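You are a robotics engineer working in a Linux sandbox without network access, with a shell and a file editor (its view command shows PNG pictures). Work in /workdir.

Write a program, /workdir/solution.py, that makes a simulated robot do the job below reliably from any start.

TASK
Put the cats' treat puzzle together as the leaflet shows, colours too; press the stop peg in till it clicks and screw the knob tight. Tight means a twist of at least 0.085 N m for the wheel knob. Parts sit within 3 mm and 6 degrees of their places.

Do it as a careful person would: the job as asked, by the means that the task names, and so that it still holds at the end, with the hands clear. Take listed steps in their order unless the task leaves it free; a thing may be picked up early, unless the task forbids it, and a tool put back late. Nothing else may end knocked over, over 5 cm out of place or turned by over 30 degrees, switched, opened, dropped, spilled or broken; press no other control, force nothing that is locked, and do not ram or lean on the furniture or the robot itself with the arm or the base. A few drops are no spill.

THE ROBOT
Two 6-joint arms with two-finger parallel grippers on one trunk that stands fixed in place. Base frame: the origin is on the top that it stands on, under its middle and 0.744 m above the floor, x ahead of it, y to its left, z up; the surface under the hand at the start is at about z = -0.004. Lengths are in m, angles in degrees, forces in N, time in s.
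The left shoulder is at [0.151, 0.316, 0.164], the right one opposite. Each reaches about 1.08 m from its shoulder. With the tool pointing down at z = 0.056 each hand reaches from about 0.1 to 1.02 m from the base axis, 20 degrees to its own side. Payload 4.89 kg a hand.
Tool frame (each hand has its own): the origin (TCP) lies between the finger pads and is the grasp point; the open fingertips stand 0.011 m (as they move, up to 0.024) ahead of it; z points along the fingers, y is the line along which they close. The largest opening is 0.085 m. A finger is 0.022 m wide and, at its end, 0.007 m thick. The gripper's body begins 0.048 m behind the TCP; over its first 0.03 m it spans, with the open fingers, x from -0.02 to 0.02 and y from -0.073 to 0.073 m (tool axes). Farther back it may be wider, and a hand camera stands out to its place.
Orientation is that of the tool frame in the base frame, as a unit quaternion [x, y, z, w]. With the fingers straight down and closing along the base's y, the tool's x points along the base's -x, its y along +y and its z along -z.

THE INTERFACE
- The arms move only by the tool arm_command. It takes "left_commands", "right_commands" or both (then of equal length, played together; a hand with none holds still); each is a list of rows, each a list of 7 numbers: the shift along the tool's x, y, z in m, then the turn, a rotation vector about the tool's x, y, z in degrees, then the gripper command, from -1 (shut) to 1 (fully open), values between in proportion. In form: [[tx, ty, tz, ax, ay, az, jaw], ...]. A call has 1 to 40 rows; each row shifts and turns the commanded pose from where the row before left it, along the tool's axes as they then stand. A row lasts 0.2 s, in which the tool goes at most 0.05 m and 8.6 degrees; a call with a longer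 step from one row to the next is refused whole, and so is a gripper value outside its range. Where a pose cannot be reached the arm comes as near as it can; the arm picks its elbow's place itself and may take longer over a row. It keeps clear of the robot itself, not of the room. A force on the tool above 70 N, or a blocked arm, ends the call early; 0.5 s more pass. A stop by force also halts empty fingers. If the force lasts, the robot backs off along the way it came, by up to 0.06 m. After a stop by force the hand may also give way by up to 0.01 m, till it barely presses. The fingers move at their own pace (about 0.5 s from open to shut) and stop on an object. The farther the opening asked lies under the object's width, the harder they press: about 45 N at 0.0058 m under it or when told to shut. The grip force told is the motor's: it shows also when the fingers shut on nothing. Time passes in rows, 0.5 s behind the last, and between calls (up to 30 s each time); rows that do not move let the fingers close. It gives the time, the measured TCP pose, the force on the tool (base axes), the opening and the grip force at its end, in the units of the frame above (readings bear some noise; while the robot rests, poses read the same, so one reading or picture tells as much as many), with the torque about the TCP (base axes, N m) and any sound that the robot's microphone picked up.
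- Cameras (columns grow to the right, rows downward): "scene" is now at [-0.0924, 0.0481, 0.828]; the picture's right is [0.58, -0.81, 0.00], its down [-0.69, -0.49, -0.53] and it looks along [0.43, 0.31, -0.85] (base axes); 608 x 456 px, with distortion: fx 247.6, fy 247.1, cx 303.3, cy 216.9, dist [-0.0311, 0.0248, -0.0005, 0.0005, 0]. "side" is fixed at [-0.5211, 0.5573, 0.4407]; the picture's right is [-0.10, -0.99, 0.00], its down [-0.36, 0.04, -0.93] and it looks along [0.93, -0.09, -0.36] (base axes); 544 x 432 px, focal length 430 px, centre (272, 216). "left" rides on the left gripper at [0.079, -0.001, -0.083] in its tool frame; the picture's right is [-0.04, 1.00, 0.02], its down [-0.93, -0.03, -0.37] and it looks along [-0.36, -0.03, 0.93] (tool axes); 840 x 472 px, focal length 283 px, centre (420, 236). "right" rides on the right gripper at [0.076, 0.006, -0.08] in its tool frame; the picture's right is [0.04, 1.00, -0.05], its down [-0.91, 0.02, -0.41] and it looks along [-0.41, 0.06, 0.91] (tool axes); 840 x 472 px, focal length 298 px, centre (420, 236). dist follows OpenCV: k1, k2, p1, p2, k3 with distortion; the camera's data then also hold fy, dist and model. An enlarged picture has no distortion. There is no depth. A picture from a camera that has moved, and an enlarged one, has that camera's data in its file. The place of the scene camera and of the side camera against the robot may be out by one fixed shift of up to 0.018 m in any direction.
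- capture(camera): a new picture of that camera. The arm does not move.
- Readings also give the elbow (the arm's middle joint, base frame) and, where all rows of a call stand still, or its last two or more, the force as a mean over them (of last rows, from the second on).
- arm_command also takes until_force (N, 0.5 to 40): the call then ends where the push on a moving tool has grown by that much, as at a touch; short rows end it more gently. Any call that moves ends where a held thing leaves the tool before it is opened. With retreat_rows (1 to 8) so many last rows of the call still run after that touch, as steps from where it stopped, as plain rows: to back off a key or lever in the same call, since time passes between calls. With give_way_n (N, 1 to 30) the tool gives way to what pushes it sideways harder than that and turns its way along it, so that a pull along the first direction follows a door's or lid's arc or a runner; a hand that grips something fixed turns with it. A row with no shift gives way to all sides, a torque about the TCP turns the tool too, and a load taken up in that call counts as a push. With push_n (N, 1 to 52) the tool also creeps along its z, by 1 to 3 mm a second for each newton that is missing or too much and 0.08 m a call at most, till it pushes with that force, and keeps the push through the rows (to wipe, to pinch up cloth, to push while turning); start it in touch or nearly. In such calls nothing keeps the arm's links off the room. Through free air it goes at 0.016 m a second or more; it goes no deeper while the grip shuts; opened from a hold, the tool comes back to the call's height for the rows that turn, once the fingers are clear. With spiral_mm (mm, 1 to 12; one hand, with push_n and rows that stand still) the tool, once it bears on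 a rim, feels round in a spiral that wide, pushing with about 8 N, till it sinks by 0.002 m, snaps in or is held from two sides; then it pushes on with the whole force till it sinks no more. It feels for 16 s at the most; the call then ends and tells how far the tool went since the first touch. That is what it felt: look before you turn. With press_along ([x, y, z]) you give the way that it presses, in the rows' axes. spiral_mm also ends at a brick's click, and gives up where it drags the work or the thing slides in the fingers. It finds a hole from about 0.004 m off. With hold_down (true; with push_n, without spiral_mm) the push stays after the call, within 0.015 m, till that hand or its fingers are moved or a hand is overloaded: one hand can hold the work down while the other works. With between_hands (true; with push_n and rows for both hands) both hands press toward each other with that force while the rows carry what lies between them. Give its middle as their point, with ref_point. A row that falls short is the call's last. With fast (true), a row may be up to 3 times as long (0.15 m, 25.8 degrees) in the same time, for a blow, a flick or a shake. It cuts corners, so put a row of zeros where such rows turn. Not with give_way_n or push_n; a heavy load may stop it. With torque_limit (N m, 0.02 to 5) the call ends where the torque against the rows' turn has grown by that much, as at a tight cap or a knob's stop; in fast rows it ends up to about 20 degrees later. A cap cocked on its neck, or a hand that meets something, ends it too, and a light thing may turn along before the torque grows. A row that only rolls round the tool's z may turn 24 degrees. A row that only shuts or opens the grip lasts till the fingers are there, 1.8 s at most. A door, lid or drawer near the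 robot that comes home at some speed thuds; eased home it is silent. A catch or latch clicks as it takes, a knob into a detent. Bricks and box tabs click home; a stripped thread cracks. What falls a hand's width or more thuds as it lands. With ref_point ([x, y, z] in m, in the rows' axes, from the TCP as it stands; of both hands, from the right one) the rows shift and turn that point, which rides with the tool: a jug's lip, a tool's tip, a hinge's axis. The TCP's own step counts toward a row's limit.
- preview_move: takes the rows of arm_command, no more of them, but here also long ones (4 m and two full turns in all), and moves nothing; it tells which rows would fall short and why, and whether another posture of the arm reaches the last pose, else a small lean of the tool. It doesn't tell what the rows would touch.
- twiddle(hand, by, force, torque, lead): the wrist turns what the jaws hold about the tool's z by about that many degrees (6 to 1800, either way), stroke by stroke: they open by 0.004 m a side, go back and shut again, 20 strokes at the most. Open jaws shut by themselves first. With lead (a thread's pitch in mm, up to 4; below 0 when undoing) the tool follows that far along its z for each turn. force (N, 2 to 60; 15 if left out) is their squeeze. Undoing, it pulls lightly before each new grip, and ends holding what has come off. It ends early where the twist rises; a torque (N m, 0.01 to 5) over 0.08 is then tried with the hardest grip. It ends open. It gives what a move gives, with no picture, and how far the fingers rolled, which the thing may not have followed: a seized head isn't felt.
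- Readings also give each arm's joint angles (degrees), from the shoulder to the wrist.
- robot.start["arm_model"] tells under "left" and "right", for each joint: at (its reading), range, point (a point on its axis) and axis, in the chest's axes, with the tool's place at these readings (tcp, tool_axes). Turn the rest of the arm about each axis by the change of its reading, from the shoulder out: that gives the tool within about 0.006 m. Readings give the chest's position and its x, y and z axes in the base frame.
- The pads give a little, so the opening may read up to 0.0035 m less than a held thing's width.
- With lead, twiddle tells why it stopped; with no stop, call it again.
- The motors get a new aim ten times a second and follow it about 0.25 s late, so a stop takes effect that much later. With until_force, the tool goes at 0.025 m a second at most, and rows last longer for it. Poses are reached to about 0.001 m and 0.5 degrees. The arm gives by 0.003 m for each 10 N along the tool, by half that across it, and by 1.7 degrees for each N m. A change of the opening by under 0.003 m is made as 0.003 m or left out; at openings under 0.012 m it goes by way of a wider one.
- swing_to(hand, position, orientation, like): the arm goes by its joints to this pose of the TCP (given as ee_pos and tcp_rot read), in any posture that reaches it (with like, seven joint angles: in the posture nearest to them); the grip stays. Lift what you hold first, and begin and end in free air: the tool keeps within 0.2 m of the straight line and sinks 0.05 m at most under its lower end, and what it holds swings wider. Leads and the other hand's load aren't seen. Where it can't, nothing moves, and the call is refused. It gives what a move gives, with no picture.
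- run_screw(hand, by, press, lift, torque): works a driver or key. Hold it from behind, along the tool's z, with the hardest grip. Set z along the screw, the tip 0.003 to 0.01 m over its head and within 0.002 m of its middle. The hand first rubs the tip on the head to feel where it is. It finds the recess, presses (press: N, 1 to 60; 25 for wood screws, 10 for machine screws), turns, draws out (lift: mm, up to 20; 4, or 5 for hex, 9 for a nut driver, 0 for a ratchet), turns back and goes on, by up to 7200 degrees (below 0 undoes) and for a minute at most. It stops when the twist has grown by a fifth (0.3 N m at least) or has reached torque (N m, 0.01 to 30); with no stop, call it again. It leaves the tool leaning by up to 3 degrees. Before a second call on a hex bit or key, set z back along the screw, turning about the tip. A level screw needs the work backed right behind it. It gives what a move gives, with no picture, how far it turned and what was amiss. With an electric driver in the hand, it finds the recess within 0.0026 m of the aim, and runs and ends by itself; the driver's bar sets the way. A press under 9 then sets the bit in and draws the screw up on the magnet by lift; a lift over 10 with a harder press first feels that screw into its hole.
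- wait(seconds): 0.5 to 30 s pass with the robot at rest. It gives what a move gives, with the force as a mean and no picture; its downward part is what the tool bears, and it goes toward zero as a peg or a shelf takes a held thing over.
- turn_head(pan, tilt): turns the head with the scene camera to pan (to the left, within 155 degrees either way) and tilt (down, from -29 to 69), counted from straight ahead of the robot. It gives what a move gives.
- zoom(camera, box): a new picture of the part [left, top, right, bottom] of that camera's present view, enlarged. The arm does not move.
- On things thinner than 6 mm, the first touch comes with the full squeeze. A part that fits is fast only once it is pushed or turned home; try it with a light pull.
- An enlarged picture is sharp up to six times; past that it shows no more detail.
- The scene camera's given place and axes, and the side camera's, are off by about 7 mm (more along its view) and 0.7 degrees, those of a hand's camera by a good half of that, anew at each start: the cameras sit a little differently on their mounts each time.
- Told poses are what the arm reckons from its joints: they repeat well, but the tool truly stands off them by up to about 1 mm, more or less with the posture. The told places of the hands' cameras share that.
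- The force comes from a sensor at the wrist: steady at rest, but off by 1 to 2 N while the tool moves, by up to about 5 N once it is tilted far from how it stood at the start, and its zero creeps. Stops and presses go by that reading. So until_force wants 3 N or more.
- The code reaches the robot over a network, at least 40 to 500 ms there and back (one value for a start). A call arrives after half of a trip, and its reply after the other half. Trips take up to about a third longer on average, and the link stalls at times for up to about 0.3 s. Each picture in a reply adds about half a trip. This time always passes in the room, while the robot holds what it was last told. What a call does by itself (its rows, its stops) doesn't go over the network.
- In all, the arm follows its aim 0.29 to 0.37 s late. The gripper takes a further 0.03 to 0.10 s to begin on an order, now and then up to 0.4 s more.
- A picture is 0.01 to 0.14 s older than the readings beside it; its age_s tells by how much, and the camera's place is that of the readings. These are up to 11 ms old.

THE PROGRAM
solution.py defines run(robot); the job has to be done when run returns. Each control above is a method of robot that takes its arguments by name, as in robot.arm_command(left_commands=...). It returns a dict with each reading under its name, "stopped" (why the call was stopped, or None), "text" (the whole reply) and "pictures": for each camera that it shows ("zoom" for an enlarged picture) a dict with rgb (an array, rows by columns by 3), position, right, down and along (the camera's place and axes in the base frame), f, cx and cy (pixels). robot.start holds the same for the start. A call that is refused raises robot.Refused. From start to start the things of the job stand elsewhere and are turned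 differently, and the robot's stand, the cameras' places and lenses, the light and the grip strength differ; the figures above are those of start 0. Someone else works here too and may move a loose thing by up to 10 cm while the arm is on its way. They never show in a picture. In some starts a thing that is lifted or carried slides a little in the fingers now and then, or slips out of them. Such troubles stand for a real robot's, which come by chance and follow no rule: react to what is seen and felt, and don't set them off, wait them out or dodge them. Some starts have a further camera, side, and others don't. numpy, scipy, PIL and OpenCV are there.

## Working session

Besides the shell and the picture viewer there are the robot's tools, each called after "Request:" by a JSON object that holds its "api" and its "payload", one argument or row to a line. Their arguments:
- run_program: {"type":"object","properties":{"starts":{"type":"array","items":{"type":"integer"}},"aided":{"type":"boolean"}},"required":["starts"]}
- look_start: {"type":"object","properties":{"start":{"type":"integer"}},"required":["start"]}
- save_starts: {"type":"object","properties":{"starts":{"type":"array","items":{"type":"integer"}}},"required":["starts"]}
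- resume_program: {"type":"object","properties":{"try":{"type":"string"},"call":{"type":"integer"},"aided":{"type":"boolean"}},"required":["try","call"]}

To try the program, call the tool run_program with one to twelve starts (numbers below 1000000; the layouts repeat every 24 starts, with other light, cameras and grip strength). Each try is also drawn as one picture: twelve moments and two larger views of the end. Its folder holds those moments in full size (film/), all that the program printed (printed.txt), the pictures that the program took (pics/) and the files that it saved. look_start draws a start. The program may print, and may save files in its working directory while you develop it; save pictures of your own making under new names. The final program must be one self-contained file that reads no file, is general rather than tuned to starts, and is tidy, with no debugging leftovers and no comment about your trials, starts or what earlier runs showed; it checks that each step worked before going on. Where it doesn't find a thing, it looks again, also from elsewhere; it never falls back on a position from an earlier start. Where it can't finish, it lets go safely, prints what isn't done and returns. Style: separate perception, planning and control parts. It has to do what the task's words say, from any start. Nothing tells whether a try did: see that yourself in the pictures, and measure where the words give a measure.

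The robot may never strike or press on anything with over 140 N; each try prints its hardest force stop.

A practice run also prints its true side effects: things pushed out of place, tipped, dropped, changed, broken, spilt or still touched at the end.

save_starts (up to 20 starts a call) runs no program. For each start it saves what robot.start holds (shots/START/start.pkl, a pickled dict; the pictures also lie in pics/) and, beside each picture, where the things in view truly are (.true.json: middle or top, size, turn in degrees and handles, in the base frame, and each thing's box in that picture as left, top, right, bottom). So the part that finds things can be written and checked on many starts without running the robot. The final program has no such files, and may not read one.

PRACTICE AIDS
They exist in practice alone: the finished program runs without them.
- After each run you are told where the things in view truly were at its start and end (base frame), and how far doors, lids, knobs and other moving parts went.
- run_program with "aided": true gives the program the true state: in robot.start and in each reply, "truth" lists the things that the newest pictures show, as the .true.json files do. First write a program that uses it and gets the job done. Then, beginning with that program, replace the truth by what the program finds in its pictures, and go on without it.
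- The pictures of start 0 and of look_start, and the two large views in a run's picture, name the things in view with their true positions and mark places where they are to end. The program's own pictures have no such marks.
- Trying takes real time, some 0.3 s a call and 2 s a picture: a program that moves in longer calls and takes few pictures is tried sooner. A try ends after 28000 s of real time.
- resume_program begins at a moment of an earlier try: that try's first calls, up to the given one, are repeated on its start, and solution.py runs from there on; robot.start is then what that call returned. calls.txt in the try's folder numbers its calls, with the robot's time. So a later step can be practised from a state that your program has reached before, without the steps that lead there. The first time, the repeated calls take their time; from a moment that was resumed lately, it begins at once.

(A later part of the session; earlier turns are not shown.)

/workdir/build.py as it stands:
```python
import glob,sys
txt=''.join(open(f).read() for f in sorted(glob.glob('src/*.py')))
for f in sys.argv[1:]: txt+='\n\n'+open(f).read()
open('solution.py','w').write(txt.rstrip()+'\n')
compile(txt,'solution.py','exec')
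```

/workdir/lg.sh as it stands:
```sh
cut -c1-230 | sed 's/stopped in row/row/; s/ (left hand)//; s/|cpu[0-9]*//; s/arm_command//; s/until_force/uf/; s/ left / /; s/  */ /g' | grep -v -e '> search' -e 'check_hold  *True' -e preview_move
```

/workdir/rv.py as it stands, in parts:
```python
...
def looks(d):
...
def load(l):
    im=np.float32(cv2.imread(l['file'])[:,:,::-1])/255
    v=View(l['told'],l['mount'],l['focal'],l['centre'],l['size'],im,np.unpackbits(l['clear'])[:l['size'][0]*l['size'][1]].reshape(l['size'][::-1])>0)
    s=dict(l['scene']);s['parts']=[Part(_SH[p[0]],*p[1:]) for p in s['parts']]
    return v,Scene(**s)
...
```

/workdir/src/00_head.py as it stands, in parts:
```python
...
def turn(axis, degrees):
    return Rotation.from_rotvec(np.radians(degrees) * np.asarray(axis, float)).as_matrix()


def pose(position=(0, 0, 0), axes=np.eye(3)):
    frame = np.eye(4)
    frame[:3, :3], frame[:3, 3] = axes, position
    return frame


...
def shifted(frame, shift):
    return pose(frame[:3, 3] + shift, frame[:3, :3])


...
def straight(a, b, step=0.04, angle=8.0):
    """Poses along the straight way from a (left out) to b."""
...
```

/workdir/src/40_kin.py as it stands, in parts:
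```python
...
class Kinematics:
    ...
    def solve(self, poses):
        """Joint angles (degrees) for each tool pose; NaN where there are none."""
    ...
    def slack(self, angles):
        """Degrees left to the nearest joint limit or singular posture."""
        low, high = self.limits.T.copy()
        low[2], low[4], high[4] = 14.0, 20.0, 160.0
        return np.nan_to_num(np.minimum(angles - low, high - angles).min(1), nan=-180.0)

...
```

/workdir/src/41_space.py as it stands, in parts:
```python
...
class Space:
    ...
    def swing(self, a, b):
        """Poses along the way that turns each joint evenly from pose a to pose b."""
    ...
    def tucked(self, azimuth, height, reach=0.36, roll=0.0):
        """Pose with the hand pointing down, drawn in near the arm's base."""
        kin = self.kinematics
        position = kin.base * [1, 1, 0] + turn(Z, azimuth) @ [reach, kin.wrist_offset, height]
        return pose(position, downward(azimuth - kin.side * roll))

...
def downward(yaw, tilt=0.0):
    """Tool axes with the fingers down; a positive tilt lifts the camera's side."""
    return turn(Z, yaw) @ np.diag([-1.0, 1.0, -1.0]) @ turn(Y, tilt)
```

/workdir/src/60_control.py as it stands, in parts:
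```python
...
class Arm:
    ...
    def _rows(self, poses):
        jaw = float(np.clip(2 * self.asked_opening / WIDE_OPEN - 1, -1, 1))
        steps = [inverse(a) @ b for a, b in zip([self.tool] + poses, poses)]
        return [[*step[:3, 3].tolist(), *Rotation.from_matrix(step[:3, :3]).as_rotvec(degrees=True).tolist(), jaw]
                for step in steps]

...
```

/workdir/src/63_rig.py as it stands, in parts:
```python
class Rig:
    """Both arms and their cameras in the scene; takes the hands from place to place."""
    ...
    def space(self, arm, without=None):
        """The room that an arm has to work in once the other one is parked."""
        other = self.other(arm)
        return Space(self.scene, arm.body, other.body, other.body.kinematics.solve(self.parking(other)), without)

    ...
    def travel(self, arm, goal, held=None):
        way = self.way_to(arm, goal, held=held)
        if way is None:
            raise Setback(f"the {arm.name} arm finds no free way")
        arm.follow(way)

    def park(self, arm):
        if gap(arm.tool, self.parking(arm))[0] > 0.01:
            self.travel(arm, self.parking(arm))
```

Request:
{"api": "run_program", "payload": {
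  "starts": [0,7,1,2,3,4,10,11,13,14,15,16],
  "aided": true
}}

```text
start 0: the program ran to its end; ended at 723 s after 423 calls; force stops 0; side effects: none; picture: runs/019_start0/film.png
truly, at the start (base frame, m): puzzle board middle [0.391, 0.407, 0.024], turned -124.0 degrees; blue slider middle [0.18, 0.08, 0.014], turned -177.0 degrees; treat cup middle [0.265, 0.048, 0.011], turned -135.0 degrees; blue dome middle [0.41, 0.684, 0.014], turned -142.0 degrees; yellow slider middle [0.087, 0.276, 0.014], turned -127.0 degrees; treat cup middle [0.668, 0.463, 0.011], turned -104.0 degrees; yellow dome middle [0.698, 0.601, 0.014], turned -134.0 degrees; red slider middle [0.208, 0.256, 0.014], turned -126.0 degrees; treat cup middle [0.452, 0.752, 0.011], turned -126.0 degrees; red dome middle [0.69, 0.766, 0.014], turned -118.0 degrees; treat wheel middle [0.306, 0.181, 0.005], turned -123.0 degrees; stop peg middle [0.516, 0.569, 0.011], turned -106.0 degrees; wheel knob middle [0.044, 0.181, 0.005], turned 173.0 degrees; puzzle leaflet middle [0.56, 0.138, 0.123], turned -141.0 degrees
truly, at the end (base frame, m): puzzle board middle [0.389, 0.407, 0.024], turned -124.0 degrees; blue slider middle [0.402, 0.519, 0.041], turned -127.0 degrees; treat cup middle [0.413, 0.359, 0.026], turned -125.0 degrees; blue dome middle [0.454, 0.419, 0.053], turned -176.0 degrees; yellow slider middle [0.371, 0.474, 0.041], turned -125.0 degrees; treat cup middle [0.454, 0.419, 0.026], turned -109.0 degrees; yellow dome middle [0.413, 0.359, 0.053], turned -154.0 degrees; red slider middle [0.342, 0.431, 0.041], turned -125.0 degrees; treat cup middle [0.496, 0.479, 0.026], turned -160.0 degrees; red dome middle [0.496, 0.48, 0.053], turned -136.0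 degrees; treat wheel middle [0.367, 0.292, 0.032], turned -125.0 degrees; stop peg middle [0.309, 0.383, 0.026], turned -86.0 degrees; wheel knob middle [0.367, 0.292, 0.051], turned -1.0 degrees; puzzle leaflet middle [0.56, 0.138, 0.123], turned -141.0 degrees
The puzzle is together.

start 7: the program ran to its end; ended at 837 s after 488 calls; force stops 0; side effects: none; picture: runs/019_start7/film.png
truly, at the start (base frame, m): puzzle board middle [0.252, 0.257, 0.024], turned -126.0 degrees; blue slider middle [0.519, 0.53, 0.015], turned 44.0 degrees; treat cup middle [-0.025, 0.108, 0.013], turned -100.0 degrees; blue dome middle [0.349, 0.423, 0.015], turned -126.0 degrees; yellow slider middle [0.297, 0.554, 0.015], turned 16.0 degrees; treat cup middle [0.031, -0.121, 0.013], turned -159.0 degrees; yellow dome middle [0.478, 0.391, 0.015], turned -140.0 degrees; red slider middle [0.404, 0.486, 0.015], turned 5.0 degrees; treat cup middle [0.095, 0.067, 0.013], turned -105.0 degrees; red dome middle [0.396, 0.58, 0.015], turned -150.0 degrees; treat wheel middle [0.156, -0.043, 0.007], turned -124.0 degrees; wheel knob middle [0.045, -0.21, 0.007], turned -106.0 degrees; puzzle leaflet middle [0.457, -0.026, 0.142], turned -141.0 degrees
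truly, at the end (base frame, m): puzzle board middle [0.275, 0.248, 0.024], turned -143.0 degrees; blue slider middle [0.319, 0.342, 0.04], turned 37.0 degrees; treat cup middle [0.336, 0.24, 0.026], turned -77.0 degrees; blue dome middle [0.336, 0.24, 0.051], turned -177.0 degrees; yellow slider middle [0.279, 0.313, 0.04], turned -143.0 degrees; treat cup middle [0.282, 0.2, 0.026], turned -165.0 degrees; yellow dome middle [0.282, 0.201, 0.051], turned 168.0 degrees; red slider middle [0.241, 0.283, 0.04], turned -143.0 degrees; treat cup middle [0.39, 0.281, 0.026], turned -21.0 degrees; red dome middle [0.39, 0.281, 0.051], turned -180.0 degrees; treat wheel middle [0.224, 0.155, 0.032], turned -143.0 degrees; stop peg middle [0.198, 0.25, 0.026], turned -96.0 degrees; wheel knob middle [0.223, 0.155, 0.049], turned -161.0 degrees
red dome: the red dome is not where it was
green wheel: the board is not where it was
The puzzle is together.

start 1: the program ran to its end; ended at 661 s after 390 calls; force stops 0; side effects: none; picture: runs/019_start1/film.png
truly, at the start (base frame, m): puzzle board middle [0.458, 0.379, 0.023], turned -132.0 degrees; yellow slider middle [0.589, 0.58, 0.013], turned 30.0 degrees; treat cup middle [0.682, 0.596, 0.011], turned -87.0 degrees; yellow dome middle [0.696, 0.691, 0.013], turned -131.0 degrees; blue slider middle [0.482, 0.618, 0.013], turned -58.0 degrees; treat cup middle [0.111, 0.202, 0.011], turned -177.0 degrees; blue dome middle [0.213, 0.225, 0.013], turned -150.0 degrees; red slider middle [0.094, 0.287, 0.013], turned -169.0 degrees; treat cup middle [0.542, 0.714, 0.011], turned -94.0 degrees; red dome middle [0.722, 0.502, 0.013], turned -108.0 degrees; treat wheel middle [0.295, 0.158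, 0.004], turned -149.0 degrees; stop peg middle [0.184, 0.136, 0.011], turned -119.0 degrees; wheel knob middle [0.114, 0.062, 0.004], turned -132.0 degrees; puzzle leaflet middle [0.702, 0.188, 0.127], turned -126.0 degrees
truly, at the end (base frame, m): puzzle board middle [0.457, 0.379, 0.023], turned -132.0 degrees; yellow slider middle [0.486, 0.488, 0.04], turned 45.0 degrees; treat cup middle [0.524, 0.382, 0.025], turned -100.0 degrees; yellow dome middle [0.523, 0.382, 0.052], turned -144.0 degrees; blue slider middle [0.449, 0.448, 0.04], turned -132.0 degrees; treat cup middle [0.474, 0.328, 0.025], turned -114.0 degrees; blue dome middle [0.474, 0.327, 0.052], turned -133.0 degrees; red slider middle [0.413, 0.408, 0.04], turned -132.0 degrees; treat cup middle [0.573, 0.436, 0.025], turned -121.0 degrees; red dome middle [0.573, 0.436, 0.052], turned -60.0 degrees; treat wheel middle [0.42, 0.268, 0.032], turned -132.0 degrees; stop peg middle [0.374, 0.366, 0.025], turned -34.0 degrees; wheel knob middle [0.42, 0.268, 0.051], turned 41.0 degrees
green wheel: the green wheel has moved
The puzzle is together.

start 2: the program ran to its end; ended at 889 s after 476 calls; force stops 0; side effects: none; picture: runs/019_start2/film.png
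truly, at the start (base frame, m): puzzle board middle [0.42, 0.414, 0.022], turned -129.0 degrees; blue slider middle [0.212, 0.456, 0.011], turned -179.0 degrees; treat cup middle [0.644, 0.579, 0.009], turned -177.0 degrees; blue dome middle [0.626, 0.515, 0.012], turned -111.0 degrees; yellow slider middle [0.045, 0.182, 0.011], turned 172.0 degrees; treat cup middle [0.457, 0.713, 0.009], turned -108.0 degrees; yellow dome middle [0.383, 0.645, 0.012], turned -118.0 degrees; red slider middle [0.161, 0.351, 0.011], turned -158.0 degrees; treat cup middle [0.536, 0.634, 0.009], turned -132.0 degrees; red dome middle [0.722, 0.641, 0.012], turned -113.0 degrees; treat wheel middle [0.287, 0.166, 0.003], turned -81.0 degrees; stop peg middle [0.204, 0.067, 0.009], turned -147.0 degrees; wheel knob middle [0.02, 0.109, 0.003], turned -159.0 degrees; puzzle leaflet middle [0.72, 0.299, 0.118], turned -123.0 degrees
truly, at the end (base frame, m): puzzle board middle [0.418, 0.415, 0.022], turned -130.0 degrees; blue slider middle [0.443, 0.525, 0.039], turned -132.0 degrees; treat cup middle [0.532, 0.477, 0.024], turned 173.0 degrees; blue dome middle [0.485, 0.421, 0.051], turned -120.0 degrees; yellow slider middle [0.408, 0.484, 0.039], turned -133.0 degrees; treat cup middle [0.438, 0.364, 0.024], turned -147.0 degrees; yellow dome middle [0.438, 0.365, 0.051], turned -173.0 degrees; red slider middle [0.374, 0.443, 0.039], turned -129.0 degrees; treat cup middle [0.485, 0.421, 0.024], turned -157.0 degrees; red dome middle [0.532, 0.477, 0.051], turned -124.0 degrees; treat wheel middle [0.386, 0.302, 0.03], turned -124.0 degrees; stop peg middle [0.336, 0.398, 0.024], turned -49.0 degrees; wheel knob middle [0.386, 0.302, 0.049], turned -36.0 degrees
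red slider: the left hand does not get to its place
green wheel: the green wheel has moved
The puzzle is together.

start 3: the program ran to its end; ended at 906 s after 513 calls; force stops 0; side effects: none; picture: runs/019_start3/film.png
truly, at the start (base frame, m): puzzle board middle [0.359, 0.333, 0.025], turned -127.0 degrees; blue slider middle [0.36, 0.662, 0.015], turned 146.0 degrees; treat cup middle [0.585, 0.653, 0.013], turned -159.0 degrees; blue dome middle [0.194, 0.123, 0.015], turned -120.0 degrees; yellow slider middle [0.026, 0.194, 0.015], turned -148.0 degrees; treat cup middle [0.567, 0.465, 0.013], turned -127.0 degrees; yellow dome middle [0.308, 0.571, 0.015], turned -145.0 degrees; red slider middle [0.167, 0.211, 0.015], turned -32.0 degrees; treat cup middle [0.517, 0.671, 0.013], turned -125.0 degrees; red dome middle [0.427, 0.609, 0.015], turned -137.0 degrees; treat wheel middle [0.277, 0.119, 0.007], turned -138.0 degrees; stop peg middle [0.111, 0.16, 0.013], turned -165.0 degrees; wheel knob middle [0.066, 0.068, 0.006], turned -87.0 degrees; puzzle leaflet middle [0.571, 0.122, 0.132], turned -139.0 degrees
truly, at the end (base frame, m): puzzle board middle [0.376, 0.327, 0.025], turned -139.0 degrees; blue slider middle [0.417, 0.43, 0.042], turned 41.0 degrees; treat cup middle [0.388, 0.275, 0.027], turned 136.0 degrees; blue dome middle [0.443, 0.322, 0.054], turned -80.0 degrees; yellow slider middle [0.377, 0.395, 0.042], turned -139.0 degrees; treat cup middle [0.443, 0.322, 0.027], turned -147.0 degrees; yellow dome middle [0.387, 0.275, 0.054], turned 136.0 degrees; red slider middle [0.337, 0.362, 0.042], turned 41.0 degrees; treat cup middle [0.498, 0.371, 0.027], turned -158.0 degrees; red dome middle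 [0.498, 0.37, 0.054], turned -171.0 degrees; treat wheel middle [0.327, 0.222, 0.034], turned -140.0 degrees; stop peg middle [0.294, 0.323, 0.028], turned -76.0 degrees; wheel knob middle [0.328, 0.222, 0.053], turned -97.0 degrees; puzzle leaflet middle [0.571, 0.122, 0.132], turned -139.0 degrees
yellow slider: the yellow slider is not where it was
The puzzle is together.

start 4: the program ran to its end; ended at 712 s after 444 calls; force stops 0; side effects: none; picture: runs/019_start4/film.png
truly, at the start (base frame, m): puzzle board middle [0.39, 0.313, 0.02], turned -126.0 degrees; blue slider middle [0.436, 0.684, 0.011], turned -75.0 degrees; treat cup middle [0.38, 0.532, 0.009], turned -107.0 degrees; blue dome middle [0.608, 0.474, 0.012], turned -106.0 degrees; yellow slider middle [0.149, 0.027, 0.011], turned -134.0 degrees; treat cup middle [0.177, 0.299, 0.009], turned -113.0 degrees; yellow dome middle [0.581, 0.623, 0.012], turned -117.0 degrees; red slider middle [0.18, 0.142, 0.011], turned -29.0 degrees; treat cup middle [0.48, 0.767, 0.009], turned -151.0 degrees; red dome middle [0.586, 0.771, 0.012], turned -132.0 degrees; treat wheel middle [0.29, 0.138, 0.004], turned -142.0 degrees; stop peg middle [0.107, 0.171, 0.009], turned -96.0 degrees; wheel knob middle [0.014, 0.168, 0.003], turned -156.0 degrees; puzzle leaflet middle [0.699, 0.24, 0.133], turned -118.0 degrees
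truly, at the end (base frame, m): puzzle board middle [0.42, 0.299, 0.02], turned -147.0 degrees; blue slider middle [0.468, 0.387, 0.036], turned -147.0 degrees; treat cup middle [0.535, 0.323, 0.022], turned -161.0 degrees; blue dome middle [0.48, 0.286, 0.046], turned -132.0 degrees; yellow slider middle [0.428, 0.361, 0.036], turned 33.0 degrees; treat cup middle [0.48, 0.286, 0.022], turned -67.0 degrees; yellow dome middle [0.423, 0.252, 0.046], turned -174.0 degrees; red slider middle [0.388, 0.335, 0.036], turned 33.0 degrees; treat cup middle [0.424, 0.251, 0.022], turned 137.0 degrees; red dome middle [0.536, 0.322, 0.046], turned 173.0 degrees; treat wheel middle [0.363, 0.211, 0.028], turned -147.0 degrees; stop peg middle [0.345, 0.306, 0.023], turned -9.0 degrees; wheel knob middle [0.363, 0.211, 0.045], turned 148.0 degrees
green wheel: the green wheel has moved
The puzzle is together.

start 10: the program ran to its end; ended at 886 s after 528 calls; force stops 0; side effects: none; picture: runs/019_start10/film.png
truly, at the start (base frame, m): puzzle board middle [0.245, 0.055, 0.019], turned -90.0 degrees; red slider middle [0.048, -0.106, 0.01], turned -82.0 degrees; treat cup middle [0.268, 0.502, 0.008], turned -124.0 degrees; red dome middle [0.337, 0.256, 0.011], turned -136.0 degrees; blue slider middle [0.182, -0.189, 0.01], turned -79.0 degrees; treat cup middle [0.208, 0.307, 0.008], turned -101.0 degrees; blue dome middle [0.264, -0.183, 0.011], turned -72.0 degrees; yellow slider middle [0.105, 0.178, 0.01], turned -101.0 degrees; treat cup middle [0.211, 0.402, 0.008], turned -68.0 degrees; yellow dome middle [0.239, -0.252, 0.011], turned -132.0 degrees; treat wheel middle [0.35, -0.218, 0.003], turned -104.0 degrees; stop peg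 middle [0.364, 0.4, 0.008], turned -119.0 degrees; wheel knob middle [0.08, -0.292, 0.002], turned -92.0 degrees; puzzle leaflet middle [0.606, 0.056, 0.128], turned -90.0 degrees
truly, at the end (base frame, m): puzzle board middle [0.285, 0.063, 0.019], turned -112.0 degrees; red slider middle [0.275, 0.165, 0.035], turned -112.0 degrees; treat cup middle [0.315, 0.026, 0.022], turned 139.0 degrees; red dome middle [0.341, 0.087, 0.046], turned 171.0 degrees; blue slider middle [0.258, 0.121, 0.035], turned -112.0 degrees; treat cup middle [0.365, 0.149, 0.022], turned -107.0 degrees; blue dome middle [0.315, 0.026, 0.046], turned -79.0 degrees; yellow slider middle [0.238, 0.075, 0.035], turned -113.0 degrees; treat cup middle [0.341, 0.087, 0.022], turned -121.0 degrees; yellow dome middle [0.366, 0.149, 0.046], turned -125.0 degrees; treat wheel middle [0.288, -0.043, 0.027], turned -111.0 degrees; stop peg middle [0.219, 0.027, 0.022], turned 102.0 degrees; wheel knob middle [0.288, -0.042, 0.044], turned -174.0 degrees
green wheel: the green wheel sits off its place
black knob: the fingers did not shut on the black knob
black knob: the black knob has moved
black knob: the black knob is not where it was
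black knob: the black knob is not where it was
The puzzle is together.

start 11: the program ran to its end; ended at 804 s after 495 calls; force stops 0; side effects: none; picture: runs/019_start11/film.png
truly, at the start (base frame, m): puzzle board middle [0.413, 0.414, 0.023], turned -131.0 degrees; blue slider middle [0.2, 0.291, 0.013], turned -136.0 degrees; treat cup middle [0.334, 0.65, 0.011], turned -93.0 degrees; blue dome middle [0.655, 0.703, 0.013], turned -137.0 degrees; yellow slider middle [0.021, 0.224, 0.013], turned -150.0 degrees; treat cup middle [0.406, 0.763, 0.011], turned -125.0 degrees; yellow dome middle [0.486, 0.699, 0.013], turned -148.0 degrees; red slider middle [0.094, 0.303, 0.013], turned -124.0 degrees; treat cup middle [0.474, 0.798, 0.011], turned -141.0 degrees; red dome middle [0.612, 0.614, 0.013], turned -155.0 degrees; treat wheel middle [0.247, 0.159, 0.005], turned -152.0 degrees; stop peg middle [0.22, 0.237, 0.011], turned -108.0 degrees; wheel knob middle [0.058, 0.056, 0.004], turned -135.0 degrees; puzzle leaflet middle [0.651, 0.292, 0.134], turned -127.0 degrees
truly, at the end (base frame, m): puzzle board middle [0.412, 0.414, 0.023], turned -132.0 degrees; blue slider middle [0.438, 0.525, 0.04], turned 49.0 degrees; treat cup middle [0.479, 0.418, 0.026], turned -134.0 degrees; blue dome middle [0.479, 0.418, 0.053], turned -162.0 degrees; yellow slider middle [0.403, 0.484, 0.04], turned -133.0 degrees; treat cup middle [0.528, 0.473, 0.026], turned -166.0 degrees; yellow dome middle [0.43, 0.363, 0.053], turned -175.0 degrees; red slider middle [0.369, 0.444, 0.04], turned -133.0 degrees; treat cup middle [0.431, 0.363, 0.026], turned 177.0 degrees; red dome middle [0.528, 0.473, 0.053], turned -167.0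 degrees; treat wheel middle [0.376, 0.302, 0.032], turned -133.0 degrees; stop peg middle [0.329, 0.401, 0.026], turned -39.0 degrees; wheel knob middle [0.376, 0.302, 0.051], turned 79.0 degrees; puzzle leaflet middle [0.651, 0.292, 0.134], turned -127.0 degrees
blue slider: the blue slider does not go in
blue slider: the left arm stopped short: stopped in row 5 (left hand): the held thing left the tool; the commanded pose is now the measured one
blue slider: the blue slider slipped out of the fingers
The puzzle is together.

start 13: the program ran to its end; ended at 905 s after 570 calls; force stops 0; side effects: none; picture: runs/019_start13/film.png
truly, at the start (base frame, m): puzzle board middle [0.398, 0.302, 0.015], turned -129.0 degrees; red slider middle [0.67, 0.494, 0.006], turned -64.0 degrees; treat cup middle [0.28, 0.527, 0.004], turned -132.0 degrees; red dome middle [0.152, 0.284, 0.007], turned -94.0 degrees; blue slider middle [0.209, 0.172, 0.006], turned -148.0 degrees; treat cup middle [0.477, 0.616, 0.004], turned -164.0 degrees; blue dome middle [0.605, 0.422, 0.007], turned -102.0 degrees; yellow slider middle [0.013, 0.203, 0.006], turned -172.0 degrees; treat cup middle [0.663, 0.588, 0.004], turned -118.0 degrees; yellow dome middle [0.601, 0.696, 0.007], turned -154.0 degrees; treat wheel middle [0.25, 0.098, -0.001], turned -135.0 degrees; stop peg middle [0.053, 0.122, 0.004], turned -151.0 degrees; wheel knob middle [0.125, -0.022, -0.002], turned -108.0 degrees; puzzle leaflet middle [0.633, 0.167, 0.124], turned -144.0 degrees
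truly, at the end (base frame, m): puzzle board middle [0.403, 0.301, 0.015], turned -134.0 degrees; red slider middle [0.43, 0.396, 0.03], turned -133.0 degrees; treat cup middle [0.506, 0.348, 0.017], turned -175.0 degrees; red dome middle [0.462, 0.301, 0.041], turned -93.0 degrees; blue slider middle [0.397, 0.362, 0.03], turned -134.0 degrees; treat cup middle [0.462, 0.301, 0.017], turned 150.0 degrees; blue dome middle [0.417, 0.256, 0.041], turned -131.0 degrees; yellow slider middle [0.366, 0.328, 0.03], turned 46.0 degrees; treat cup middle [0.417, 0.255, 0.017], turned -163.0 degrees; yellow dome middle [0.507, 0.347, 0.041], turned 162.0 degrees; treat wheel middle [0.367, 0.204, 0.023], turned -135.0 degrees; stop peg middle [0.33, 0.292, 0.018], turned -35.0 degrees; wheel knob middle [0.367, 0.204, 0.04], turned 98.0 degrees
yellow slider: the yellow slider slid in the fingers
red dome: the red dome does not go in
red dome: the red dome does not go in
red dome: the red dome does not go in
green wheel: the green wheel has moved
The puzzle is together.

start 14: the program ran to its end; ended at 685 s after 431 calls; force stops 0; side effects: none; picture: runs/019_start14/film.png
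truly, at the start (base frame, m): puzzle board middle [0.409, 0.344, 0.018], turned -129.0 degrees; blue slider middle [0.157, 0.04, 0.008], turned 134.0 degrees; treat cup middle [0.373, 0.51, 0.006], turned -155.0 degrees; blue dome middle [0.692, 0.653, 0.009], turned -164.0 degrees; yellow slider middle [0.118, 0.117, 0.008], turned -157.0 degrees; treat cup middle [0.605, 0.47, 0.006], turned -114.0 degrees; yellow dome middle [0.228, 0.122, 0.009], turned -153.0 degrees; red slider middle [0.494, 0.585, 0.008], turned -145.0 degrees; treat cup middle [0.485, 0.68, 0.006], turned -170.0 degrees; red dome middle [0.622, 0.573, 0.009], turned -169.0 degrees; treat wheel middle [0.279, 0.061, 0.001], turned -137.0 degrees; stop peg middle [0.184, 0.368, 0.006], turned -135.0 degrees; wheel knob middle [0.075, 0.05, 0.0], turned -166.0 degrees; puzzle leaflet middle [0.657, 0.256, 0.119], turned -133.0 degrees
truly, at the end (base frame, m): puzzle board middle [0.406, 0.344, 0.018], turned -130.0 degrees; blue slider middle [0.428, 0.446, 0.034], turned -129.0 degrees; treat cup middle [0.425, 0.298, 0.02], turned -150.0 degrees; blue dome middle [0.467, 0.349, 0.045], turned 172.0 degrees; yellow slider middle [0.396, 0.409, 0.034], turned -130.0 degrees; treat cup middle [0.511, 0.401, 0.02], turned -95.0 degrees; yellow dome middle [0.424, 0.298, 0.045], turned -104.0 degrees; red slider middle [0.365, 0.37, 0.034], turned -132.0 degrees; treat cup middle [0.468, 0.349, 0.02], turned 151.0 degrees; red dome middle [0.511, 0.401, 0.045], turned 176.0 degrees; treat wheel middle [0.376, 0.24, 0.026], turned -131.0 degrees; stop peg middle [0.331, 0.329, 0.02], turned -37.0 degrees; wheel knob middle [0.376, 0.24, 0.044], turned 149.0 degrees
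The puzzle is together.

start 15: the program ran to its end; ended at 688 s after 398 calls; force stops 0; side effects: none; picture: runs/019_start15/film.png
truly, at the start (base frame, m): puzzle board middle [0.4, 0.386, 0.026], turned -130.0 degrees; red slider middle [0.535, 0.533, 0.016], turned -73.0 degrees; treat cup middle [0.091, 0.29, 0.014], turned -122.0 degrees; red dome middle [0.484, 0.585, 0.017], turned -137.0 degrees; yellow slider middle [0.419, 0.635, 0.016], turned -166.0 degrees; treat cup middle [0.133, 0.04, 0.014], turned -100.0 degrees; yellow dome middle [0.629, 0.485, 0.017], turned -113.0 degrees; blue slider middle [0.237, 0.252, 0.016], turned -108.0 degrees; treat cup middle [0.481, 0.744, 0.014], turned -94.0 degrees; blue dome middle [0.548, 0.721, 0.017], turned -145.0 degrees; treat wheel middle [0.32, 0.17, 0.008], turned -130.0 degrees; stop peg middle [0.164, 0.135, 0.014], turned -165.0 degrees; wheel knob middle [0.029, 0.106, 0.008], turned -148.0 degrees; puzzle leaflet middle [0.656, 0.202, 0.124], turned -121.0 degrees
truly, at the end (base frame, m): puzzle board middle [0.397, 0.385, 0.026], turned -132.0 degrees; red slider middle [0.423, 0.489, 0.042], turned -130.0 degrees; treat cup middle [0.461, 0.388, 0.028], turned 16.0 degrees; red dome middle [0.461, 0.389, 0.054], turned -163.0 degrees; yellow slider middle [0.389, 0.451, 0.042], turned -132.0 degrees; treat cup middle [0.415, 0.336, 0.028], turned 38.0 degrees; yellow dome middle [0.415, 0.337, 0.054], turned -110.0 degrees; blue slider middle [0.356, 0.413, 0.042], turned -132.0 degrees; treat cup middle [0.508, 0.442, 0.028], turned -120.0 degrees; blue dome middle [0.508, 0.441, 0.054], turned -171.0 degrees; treat wheel middle [0.364, 0.279, 0.034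], turned -132.0 degrees; stop peg middle [0.319, 0.371, 0.028], turned -79.0 degrees; wheel knob middle [0.363, 0.278, 0.053], turned 160.0 degrees
The puzzle is together.

start 16: the program ran to its end; ended at 514 s after 351 calls; force stops 0; side effects: none; picture: runs/019_start16/film.png
truly, at the start (base frame, m): puzzle board middle [0.312, 0.315, 0.025], turned -128.0 degrees; blue slider middle [0.136, -0.065, 0.015], turned 29.0 degrees; treat cup middle [0.29, 0.535, 0.013], turned -146.0 degrees; blue dome middle [0.45, 0.729, 0.016], turned -92.0 degrees; yellow slider middle [0.168, 0.147, 0.015], turned 64.0 degrees; treat cup middle [0.475, 0.42, 0.013], turned -163.0 degrees; yellow dome middle [0.082, 0.274, 0.016], turned -127.0 degrees; red slider middle [0.54, 0.546, 0.015], turned -113.0 degrees; treat cup middle [0.406, 0.627, 0.013], turned -119.0 degrees; red dome middle [0.545, 0.377, 0.016], turned -145.0 degrees; treat wheel middle [0.222, 0.056, 0.007], turned -93.0 degrees; stop peg middle [0.074, 0.121, 0.013], turned -135.0 degrees; wheel knob middle [0.001, 0.109, 0.007], turned -83.0 degrees; puzzle leaflet middle [0.497, 0.088, 0.126], turned -121.0 degrees
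truly, at the end (base frame, m): puzzle board middle [0.311, 0.315, 0.025], turned -129.0 degrees; blue slider middle [0.331, 0.417, 0.04], turned 51.0 degrees; treat cup middle [0.29, 0.535, 0.013], turned -146.0 degrees; blue dome middle [0.45, 0.729, 0.016], turned -92.0 degrees; yellow slider middle [0.3, 0.378, 0.04], turned 51.0 degrees; treat cup middle [0.475, 0.42, 0.013], turned -163.0 degrees; yellow dome middle [0.082, 0.274, 0.016], turned -127.0 degrees; red slider middle [0.27, 0.339, 0.04], turned -129.0 degrees; treat cup middle [0.406, 0.627, 0.013], turned -119.0 degrees; red dome middle [0.545, 0.377, 0.016], turned -145.0 degrees; treat wheel middle [0.222, 0.056, 0.007], turned -93.0 degrees; stop peg middle [0.237, 0.299, 0.03], turned -151.0 degrees; wheel knob middle [0.001, 0.109, 0.007], turned -83.0 degrees; puzzle leaflet middle [0.497, 0.088, 0.126], turned -121.0 degrees
black stop peg: the black stop peg does not go in
black stop peg: the black stop peg does not go in
black stop peg: the black stop peg does not go in
black stop peg: the black stop peg does not go in
black stop peg: the stop peg does not click home
black stop peg: the stop peg does not click home
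Stopped: the black stop peg could not be fitted.
Not done: black stop peg, steel cup, steel cup, steel cup, red dome, blue dome, yellow dome, green wheel, black knob.
```

```bash
cd /workdir && cat > ev.py <<'E'
import pickle,sys,numpy as np,re,glob
def wrap(a,p=360): return (a+p/2)%p-p/2
def events(d,names=('puzzle board','treat wheel','puzzle leaflet')):
    L=pickle.load(open(d+'/looks.pkl','rb'));last={}
    marks=[(int(m.group(1)),m.group(2)) for m in re.finditer(r'\[(\d+)\|.*?\] > (.*)',open(d+'/log.txt').read())]
    for l in L:
        for t in l['truth'] or []:
            if t['name'] not in names: continue
            if t['name'] in last:
                n,o=last[t['name']]
                dd=np.subtract(t['centre'],o['centre'])*1000;dy=wrap(t['yaw']-o['yaw'])
                if (np.linalg.norm(dd)>3.5 or abs(dy)>1.5) and abs(dd[2])<1.5:
                    print(d[5:],t['name'],n,'->',l['n'],dd[:2].round(),dy,[m for k,m in marks if k<=n][-1:]+[m for k,m in marks if n<k<l['n']][:3])
            last[t['name']]=l['n'],t
if __name__=='__main__':
    for d in sorted(glob.glob('runs/'+sys.argv[1]+'*')): events(d)
E
python3 ev.py 019
```

```text
019_start10 puzzle board 456 -> 464 [40.  9.] -22.0 ['screw_tight black knob', 'touch_top black knob']
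019_start10 treat wheel 456 -> 464 [0. 0.] -21.0 ['screw_tight black knob', 'touch_top black knob']
019_start13 puzzle board 542 -> 551 [ 6. -1.] -4.0 ['screw_tight black knob', 'touch_top black knob']
019_start13 treat wheel 542 -> 551 [-2.  1.] -5.0 ['screw_tight black knob', 'touch_top black knob']
019_start14 treat wheel 401 -> 411 [-4.  0.] -1.0 ['screw_tight black knob', 'touch_top black knob']
019_start3 puzzle board 421 -> 430 [18. -6.] -12.0 ['screw_tight black knob', 'touch_top black knob']
019_start3 treat wheel 421 -> 430 [-4.  2.] -12.0 ['screw_tight black knob', 'touch_top black knob']
019_start4 puzzle board 374 -> 382 [ 31. -14.] -21.0 ['screw_tight black knob', 'touch_top black knob']
019_start4 treat wheel 374 -> 382 [-3.  1.] -20.0 ['screw_tight black knob', 'touch_top black knob']
019_start7 treat wheel 393 -> 396 [140.  36.] -1.0 ['set_aside ']
019_start7 treat wheel 397 -> 400 [35. 33.] 0.0 ['set_aside ']
019_start7 treat wheel 401 -> 404 [-35. -69.] 0.0 ['set_aside ']
019_start7 treat wheel 405 -> 408 [-104.  -36.] 1.0 ['set_aside ']
019_start7 treat wheel 409 -> 412 [34.  1.] -1.0 ['set_aside ']
019_start7 puzzle board 460 -> 469 [24. -8.] -17.0 ['screw_tight black knob', 'touch_top black knob']
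019_start7 treat wheel 460 -> 469 [-4.  3.] -16.0 ['screw_tight black knob', 'touch_top black knob']
```

```bash
cd /workdir && for s in 0 3 4 7 10 13; do echo == $s; grep -A14 '> screw_tight' runs/019_start$s/log.txt | grep -e twiddle -e track | sh lg.sh | sed "s/{'hand.*'lead': 1.0}//" | cut -c1-250; done; grep -h twiddle runs/019_start4/log.txt | tail -1
```

```text
== 0
[394|535s] track_board moved 0.8 err [ 0.25 -0.98] 0.0 z -0.3
[398|603s] twiddle  [0.3692, 0.2917, 0.0718] F [0.1, -0.2, 0.2] open 0.0416 ['fingers rolled: 900.0']
[399|668s] twiddle  [0.3678, 0.2922, 0.0697] F [-0.2, 0.4, -0.5] open 0.0416 ['fingers rolled: 900.0']
[400|697s] twiddle  [0.3668, 0.2926, 0.0687] F [0.2, 0.3, 0.2] open 0.0421 ['fingers rolled: 253.0', 'stopped: the twist at the wrist rose to the torque asked for
[404|701s] track_board moved 1.4 err [-0.12 -0.93] -0.5 z -0.3
[410|710s] track_board moved 0.4 err [-0.36 -0.56] -0.5 z -0.3
[415|716s] track_board moved 0.3 err [-0.38 -0.82] -0.5 z -0.3
== 3
[420|654s] track_board moved 1.0 err [-0.25 0.31] 0.1 z -0.1
[424|723s] twiddle  [0.3297, 0.2207, 0.0727] F [-0.1, -0.2, -1.5] open 0.0416 ['fingers rolled: 900.0']
[425|788s] twiddle  [0.328, 0.2208, 0.0709] F [-0.3, 0.1, -1.2] open 0.0416 ['fingers rolled: 900.0']
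[426|804s] twiddle  [0.3275, 0.2213, 0.071] F [0.1, -0.1, -1.5] open 0.042 ['fingers rolled: 84.0', 'stopped: the twist at the wrist rose to the torque asked for'
[430|811s] track_board moved 19.6 err [0.35 0. ] 0.6 z -0.1
[436|823s] track_board moved 0.4 err [0.16 0.33] 0.6 z -0.1
[441|830s] track_board moved 0.6 err [ 0.55 -0.07] 0.6 z -0.1
== 4
[373|525s] track_board moved 0.6 err [0.17 0.86] -0.1 z 0.2
[377|592s] twiddle  [0.3649, 0.211, 0.0661] F [-0.4, -0.1, -0.4] open 0.0378 ['fingers rolled: 900.0']
[378|643s] twiddle  [0.3631, 0.2106, 0.0643] F [-0.1, 0.0, -0.6] open 0.0378 ['fingers rolled: 647.0', 'stopped: the twist at the wrist rose to the torque asked f
[382|648s] track_board moved 33.9 err [-0.32 0.15] 0.4 z 0.2
[388|660s] track_board moved 0.3 err [-0.04 0.07] 0.4 z 0.2
[393|666s] track_board moved 0.2 err [-0.28 0.14] 0.5 z 0.2
== 7
[459|658s] track_board moved 1.2 err [ 0.06 -0.38] -0.3 z -0.5
[463|726s] twiddle  [0.2263, 0.1518, 0.0686] F [-1.0, -1.4, 0.1] open 0.038 ['fingers rolled: 900.0']
[464|791s] twiddle  [0.2242, 0.1533, 0.0662] F [-1.0, -0.8, -0.1] open 0.038 ['fingers rolled: 900.0']
[465|806s] twiddle  [0.2237, 0.1533, 0.0658] F [-1.0, -0.9, -0.3] open 0.038 ['fingers rolled: 67.0', 'stopped: the twist at the wrist rose to the torque asked fo
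[469|812s] track_board moved 25.7 err [ 0.49 -0.31] 0.4 z -0.5
[475|823s] track_board moved 0.1 err [ 0.49 -0.25] 0.4 z -0.5
[480|830s] track_board moved 0.4 err [ 0.81 -0.06] 0.4 z -0.5
== 10
[455|687s] track_board moved 0.6 err [0.12 0.24] -0.1 z 0.6
[459|755s] twiddle  [0.2871, -0.0425, 0.0662] F [0.0, 0.0, -0.7] open 0.0372 ['fingers rolled: 900.0']
[460|804s] twiddle  [0.2875, -0.0425, 0.065] F [-0.1, -0.2, -0.6] open 0.0376 ['fingers rolled: 597.0', 'stopped: the twist at the wrist rose to the torque asked 
[464|809s] track_board moved 40.4 err [-0.59 0.51] -0.1 z 0.6
[470|820s] track_board moved 0.2 err [-0.5 0.66] -0.1 z 0.6
[475|828s] track_board moved 0.1 err [-0.54 0.55] -0.1 z 0.6
== 13
[541|718s] track_board moved 1.4 err [ 0.01 -0.15] -0.0 z -0.6
[545|786s] twiddle  [0.3678, 0.2033, 0.0603] F [-0.2, -0.4, -0.3] open 0.0364 ['fingers rolled: 900.0']
[546|850s] twiddle  [0.3665, 0.2031, 0.0572] F [-0.2, 0.3, -0.2] open 0.0364 ['fingers rolled: 900.0']
[547|877s] twiddle  [0.3666, 0.2029, 0.0562] F [-0.1, -0.2, -1.2] open 0.0368 ['fingers rolled: 287.0', 'stopped: the twist at the wrist rose to the torque asked 
[551|882s] track_board moved 6.2 err [-0.01 -0.64] -0.3 z -0.6
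[557|892s] track_board moved 0.1 err [ 0.07 -0.58] -0.3 z -0.6
[562|898s] track_board moved 0.5 err [-0.39 -0.82] -0.3 z -0.6
[378|643s|cpu32]       twiddle {'hand': 'left', 'by': 900, 'torque': 0.13, 'lead': 1.0} [0.3631, 0.2106, 0.0643] F [-0.1, 0.0, -0.6] open 0.0378 ['fingers rolled: 647.0', 'stopped: the twist at the wrist rose to the torque asked for']
```

```bash
cd /workdir && grep -A62 'complete black stop peg' runs/019_start16/log.txt | sh lg.sh | grep -v -e inspect -e approach | cut -c1-200 | head -24; grep -A16 '> press_home' runs/019_start16/log.txt | sh lg.sh | head -14| cut -c1-200
```

```text
[171|246s] > complete black stop peg
[171|246s] > take black stop peg
[180|261s] > insert black stop peg
[183|266s] in hand: expected err [-0.5 -0.06 -0.74] yaw 0.0 tilt 0/0.2 sc 1.00 | fit err [-0.18 0.22 -0.48] yaw 0.0 tilt 0/0.3 sc 0.98 True
[184|266s] track_board moved 0.4 err [0.14 0.3 ] -0.4 z -0.6
[187|271s] {'uf': 4} [0.2377, 0.2989, 0.0643] F [-0.1, -0.7, 0.2] open 0.0183 ['row 9: FORCE']
[193|282s] lower short 4.3
[193|282s] !! SETBACK the black stop peg does not go in
[194|285s] > set_aside 
[197|287s] in hand: expected err [-0.46 0.19 -0.58] yaw 0.0 tilt 0/0.3 sc 1.00 | fit err [-0.61 0.46 -0.17] yaw 0.0 tilt 0/0.3 sc 1.00 True
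[200|294s] {'uf': 3.0} [0.1733, 0.1755, 0.0421] F [-0.5, -0.3, -0.7] open 0.0183 ['row 22: FORCE']
[203|298s] > take black stop peg
[212|309s] > insert black stop peg
[215|314s] in hand: expected err [ 0.23 -0.23 -0.58] yaw 0.0 tilt 0/0.4 sc 1.00 | fit err [ 0.02 -0. -0.42] yaw 0.0 tilt 0/0.4 sc 1.00 True
[216|314s] track_board moved 0.1 err [0.07 0.4 ] -0.4 z -0.6
[218|318s] {'uf': 4} [0.2368, 0.2983, 0.0638] F [0.2, -0.3, 0.0] open 0.0183 ['row 9: FORCE']
[224|328s] lower short 4.7
[224|328s] !! SETBACK the black stop peg does not go in
[225|331s] > set_aside 
[228|333s] in hand: expected err [-0.34 -0.17 -0.02] yaw 0.0 tilt 0/0.6 sc 1.00 | fit err [-0.66 -0.2 0.03] yaw 0.0 tilt 0/0.6 sc 1.00 True
[231|341s] {'uf': 3.0} [0.1728, 0.175, 0.0412] F [-0.1, -0.1, 0.8] open 0.0183 ['row 23: FORCE']
[234|344s] > take black stop peg
[243|355s] > insert black stop peg
[246|359s] in hand: expected err [ 0.11 -0.41 -0.41] yaw 0.0 tilt 0/0.2 sc 1.00 | fit err [ 0.43 -0.11 -0.41] yaw 0.0 tilt 0/0.3 sc 1.00 True
[319|468s] > press_home black stop peg
[319|468s] > touch_top black stop peg
[321|474s] approach black stop peg tilt 0
[322|474s] track_board moved 0.2 err [0.21 0.48] 0.4 z -0.6
[326|480s] {'uf': 3.0} [0.2359, 0.2993, 0.071] F [-0.7, 0.0, 0.4] open 0.0 ['row 9: FORCE']
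[327|481s] {'push_n': 20} [0.2376, 0.2987, 0.0688] F [-3.2, -1.4, 20.4] open 0.0 []
[328|482s] {'push_n': 35} [0.2376, 0.2987, 0.0687] F [-3.9, -0.9, 23.3] open 0.0 []
[329|483s] {'push_n': 45} [0.2376, 0.2987, 0.0686] F [-3.7, -1.1, 23.2] open 0.0 []
[330|484s] {'push_n': 52} [0.2376, 0.2986, 0.0686] F [-3.8, -1.2, 23.4] open 0.0 []
[333|488s] {'uf': 3.0} [0.2364, 0.2992, 0.0691] F [-1.0, -0.3, 0.1] open 0.0 ['row 5: FORCE']
[334|490s] !! SETBACK the stop peg does not click home
[334|490s] > press_home black stop peg
[334|490s] > touch_top black stop peg
[336|494s] approach black stop peg tilt 0
```

```bash
cd /workdir && grep -h preview_move runs/019*/log.txt | sed 's/.*open//' | cut -c1-260 | head -5; grep -c preview_move runs/019*/log.txt; cat src/40_kin.py | sed -n '1,82p'
```

```text
 None ["left hand would fall short: row 22 (row 22: the arm would meet the robot's body; short by 0.008 m and 0.0 degr"]
 None ["left hand would fall short: row 25 (row 25: the arm would meet the robot's body; short by 0.008 m and 0.0 degr"]
 None ["left hand would fall short: row 33 (row 33: the arm would meet the robot's body; short by 0.009 m and 0.0 degr"]
 None ["left hand would fall short: row 35 (row 35: the arm would meet the robot's body; short by 0.011 m and 0.0 degr"]
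 None ["left hand would fall short: row 1 (row 1: the arm would meet the robot's body; short by 0.031 m and 0.0 degree"]
runs/019_start0/log.txt:2
runs/019_start1/log.txt:0
runs/019_start10/log.txt:2
runs/019_start11/log.txt:1
runs/019_start13/log.txt:8
runs/019_start14/log.txt:0
runs/019_start15/log.txt:0
runs/019_start16/log.txt:1
runs/019_start2/log.txt:12
runs/019_start3/log.txt:12
runs/019_start4/log.txt:2
runs/019_start7/log.txt:6
# ======================================================================================
# Planning: the arms and the room
# ======================================================================================

def chain(a, b, count):
    """Evenly spaced points from a to b, for each of several postures."""
    return a[:, None] + (b - a)[:, None] * np.linspace(0, 1, count)[None, :, None]


class Kinematics:
    """Closed-form model of one arm, elbow up and wrist as it stands at the start."""

    def __init__(self, model, chest):
        points = np.array(model["point"]) + chest
        self.base = points[0]
        self.side = np.sign(model["axis"][0][2])
        self.limits = np.delete(model["range"], 2, axis=0)
        across = np.array(model["axis"][1])
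        self.shoulder_offset = (points[1] - points[0]) @ across
        self.forearm_offset = (points[4] - points[0]) @ across
        self.wrist_offset = (points[5] - points[0]) @ across
        self.upper = np.linalg.norm(np.cross(points[3] - points[1], across))
        self.fore = np.linalg.norm(np.cross(points[4] - points[3], across))
        self.wrist = abs((points[6] - points[5]) @ model["axis"][5])
        self.hand = abs((np.array(model["tcp"]) + chest - points[5]) @ model["axis"][6])

    @staticmethod
    def _plane(azimuth):
        zero = np.zeros_like(azimuth)
        return (np.stack([np.cos(azimuth), np.sin(azimuth), zero], -1),
                np.stack([-np.sin(azimuth), np.cos(azimuth), zero], -1))

    def solve(self, poses):
        """Joint angles (degrees) for each tool pose; NaN where there are none."""
        poses = np.reshape(poses, (-1, 4, 4))
        tool_x, tool_z = poses[:, :3, 0], poses[:, :3, 2]
        centre = poses[:, :3, 3] - self.hand * tool_z - self.base
        with np.errstate(invalid="ignore"):
            azimuth = np.arctan2(centre[:, 1], centre[:, 0]) - np.arcsin(
                self.wrist_offset / np.hypot(centre[:, 0], centre[:, 1]))
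            out, across = self._plane(azimuth)
            link = unit(np.cross(tool_z, across))
            joint = centre - self.wrist * link
            far, high = (joint * out).sum(1), joint[:, 2]
            elbow = np.arccos((far ** 2 + high ** 2 - self.upper ** 2 - self.fore ** 2)
                              / (2 * self.upper * self.fore))
            shoulder = np.arctan2(far, high) - np.arctan2(
                self.fore * np.sin(elbow), self.upper + self.fore * np.cos(elbow))
            pitch = np.arctan2(-link[:, 2], (link * out).sum(1))
            swing = np.pi / 2 - self.side * np.arcsin((tool_z * across).sum(1))
            roll = np.arctan2((np.cross(-link, tool_x) * tool_z).sum(1), -(link * tool_x).sum(1))
        angles = np.degrees(np.stack([self.side * azimuth, shoulder, elbow, shoulder + elbow - pitch,
                                      swing, self.side * roll], 1))
        angles[:, 0] = wrap(angles[:, 0])
        return angles

    def slack(self, angles):
        """Degrees left to the nearest joint limit or singular posture."""
        low, high = self.limits.T.copy()
        low[2], low[4], high[4] = 14.0, 20.0, 160.0
        return np.nan_to_num(np.minimum(angles - low, high - angles).min(1), nan=-180.0)

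    def skeleton(self, angles):
        """Corner points of the arm from the base to the wrist centre, and the tool poses."""
        q = np.radians(np.reshape(angles, (-1, 6))).T[:, :, None]
        out, across = self._plane(self.side * q[0, :, 0])
        base = np.broadcast_to(self.base, out.shape)
        shoulder = base + self.shoulder_offset * across
        elbow = shoulder + self.upper * (np.sin(q[1]) * out + np.cos(q[1]) * Z)
        inner = elbow + (self.forearm_offset - self.shoulder_offset) * across
        first = inner + self.fore * (np.sin(q[1] + q[2]) * out + np.cos(q[1] + q[2]) * Z)
        second = first + (self.wrist_offset - self.forearm_offset) * across
        pitch, swing, roll = q[1] + q[2] - q[3], self.side * (np.pi / 2 - q[4]), self.side * q[5]
        link = np.cos(pitch) * out - np.sin(pitch) * Z
        centre = second + self.wrist * link
        tool_z = np.cos(swing) * np.cross(across, link) + np.sin(swing) * across
        tool_x = -np.cos(roll) * link - np.sin(roll) * np.cross(tool_z, link)
        tools = np.tile(np.eye(4), (len(out), 1, 1))
        tools[:, :3] = np.stack([tool_x, np.cross(tool_z, tool_x), tool_z, centre + self.hand * tool_z], -1)
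        return (base, shoulder, elbow, inner, first, second, centre), tools
```

```bash
cd /workdir && cat > x_prev.py <<'E'
def run(robot):
    import pickle
    rig=Rig(robot);arm=rig.left;rng=np.random.default_rng(0);out=[]
    rig.travel(rig.right,shifted(rig.right.tool,Z*0.1));rig.park(rig.right)
    rig.travel(arm,rig.space(arm).tucked(0,0.3,0.4))
    base=arm.body.kinematics.base*[1,1,0]
    while len(out)<500:
        r,az,yaw,tilt=rng.uniform(0.13,0.3),rng.uniform(-30,30),rng.uniform(-170,170),rng.choice([0,0,0,15,-15,30,-30,45])
        end=pose(base+turn(Z,az)@[r,0,0.02],downward(az+yaw,tilt))
        top=shifted(end,Z*0.16+turn(Z,az)@X*rng.choice([0,0.1]))
        if arm.body.kinematics.slack(arm.body.kinematics.solve([end,top])).min()<3: continue
        way=rig.space(arm).swing(arm.tool,top)[::-1][::6][::-1]
        poses=way+straight(top,end,0.008)
        if len(poses)>40: continue
        t=robot.preview_move(left_commands=arm._rows(poses))['text']
        out.append((poses,len(way),t))
    pickle.dump(out,open('prev.pkl','wb'))
E
python3 build.py x_prev.py
```

```text
(no output)
```

Request:
{"api": "run_program", "payload": {
  "starts": [16],
  "aided": true
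}}

```text
start 16: the program ran to its end; ended at 64 s after 508 calls; force stops 0; side effects: none; picture: runs/020_start16/film.png
truly, at the start (base frame, m): puzzle board middle [0.312, 0.315, 0.025], turned -128.0 degrees; blue slider middle [0.136, -0.065, 0.015], turned 29.0 degrees; treat cup middle [0.29, 0.535, 0.013], turned -146.0 degrees; blue dome middle [0.45, 0.729, 0.016], turned -92.0 degrees; yellow slider middle [0.168, 0.147, 0.015], turned 64.0 degrees; treat cup middle [0.475, 0.42, 0.013], turned -163.0 degrees; yellow dome middle [0.082, 0.274, 0.016], turned -127.0 degrees; red slider middle [0.54, 0.546, 0.015], turned -113.0 degrees; treat cup middle [0.406, 0.627, 0.013], turned -119.0 degrees; red dome middle [0.545, 0.377, 0.016], turned -145.0 degrees; treat wheel middle [0.222, 0.056, 0.007], turned -93.0 degrees; stop peg middle [0.074, 0.121, 0.013], turned -135.0 degrees; wheel knob middle [0.001, 0.109, 0.007], turned -83.0 degrees; puzzle leaflet middle [0.497, 0.088, 0.126], turned -121.0 degrees
truly, at the end (base frame, m): puzzle board middle [0.312, 0.315, 0.025], turned -128.0 degrees; blue slider middle [0.136, -0.065, 0.015], turned 29.0 degrees; treat cup middle [0.29, 0.535, 0.013], turned -146.0 degrees; blue dome middle [0.45, 0.729, 0.016], turned -92.0 degrees; yellow slider middle [0.168, 0.147, 0.015], turned 64.0 degrees; treat cup middle [0.475, 0.42, 0.013], turned -163.0 degrees; yellow dome middle [0.082, 0.274, 0.016], turned -127.0 degrees; red slider middle [0.54, 0.546, 0.015], turned -113.0 degrees; treat cup middle [0.406, 0.627, 0.013], turned -119.0 degrees; red dome middle [0.545, 0.377, 0.016], turned -145.0 degrees; treat wheel middle [0.222, 0.056, 0.007], turned -93.0 degrees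; stop peg middle [0.074, 0.121, 0.013], turned -135.0 degrees; wheel knob middle [0.001, 0.109, 0.007], turned -83.0 degrees; puzzle leaflet middle [0.497, 0.088, 0.126], turned -121.0 degrees
```

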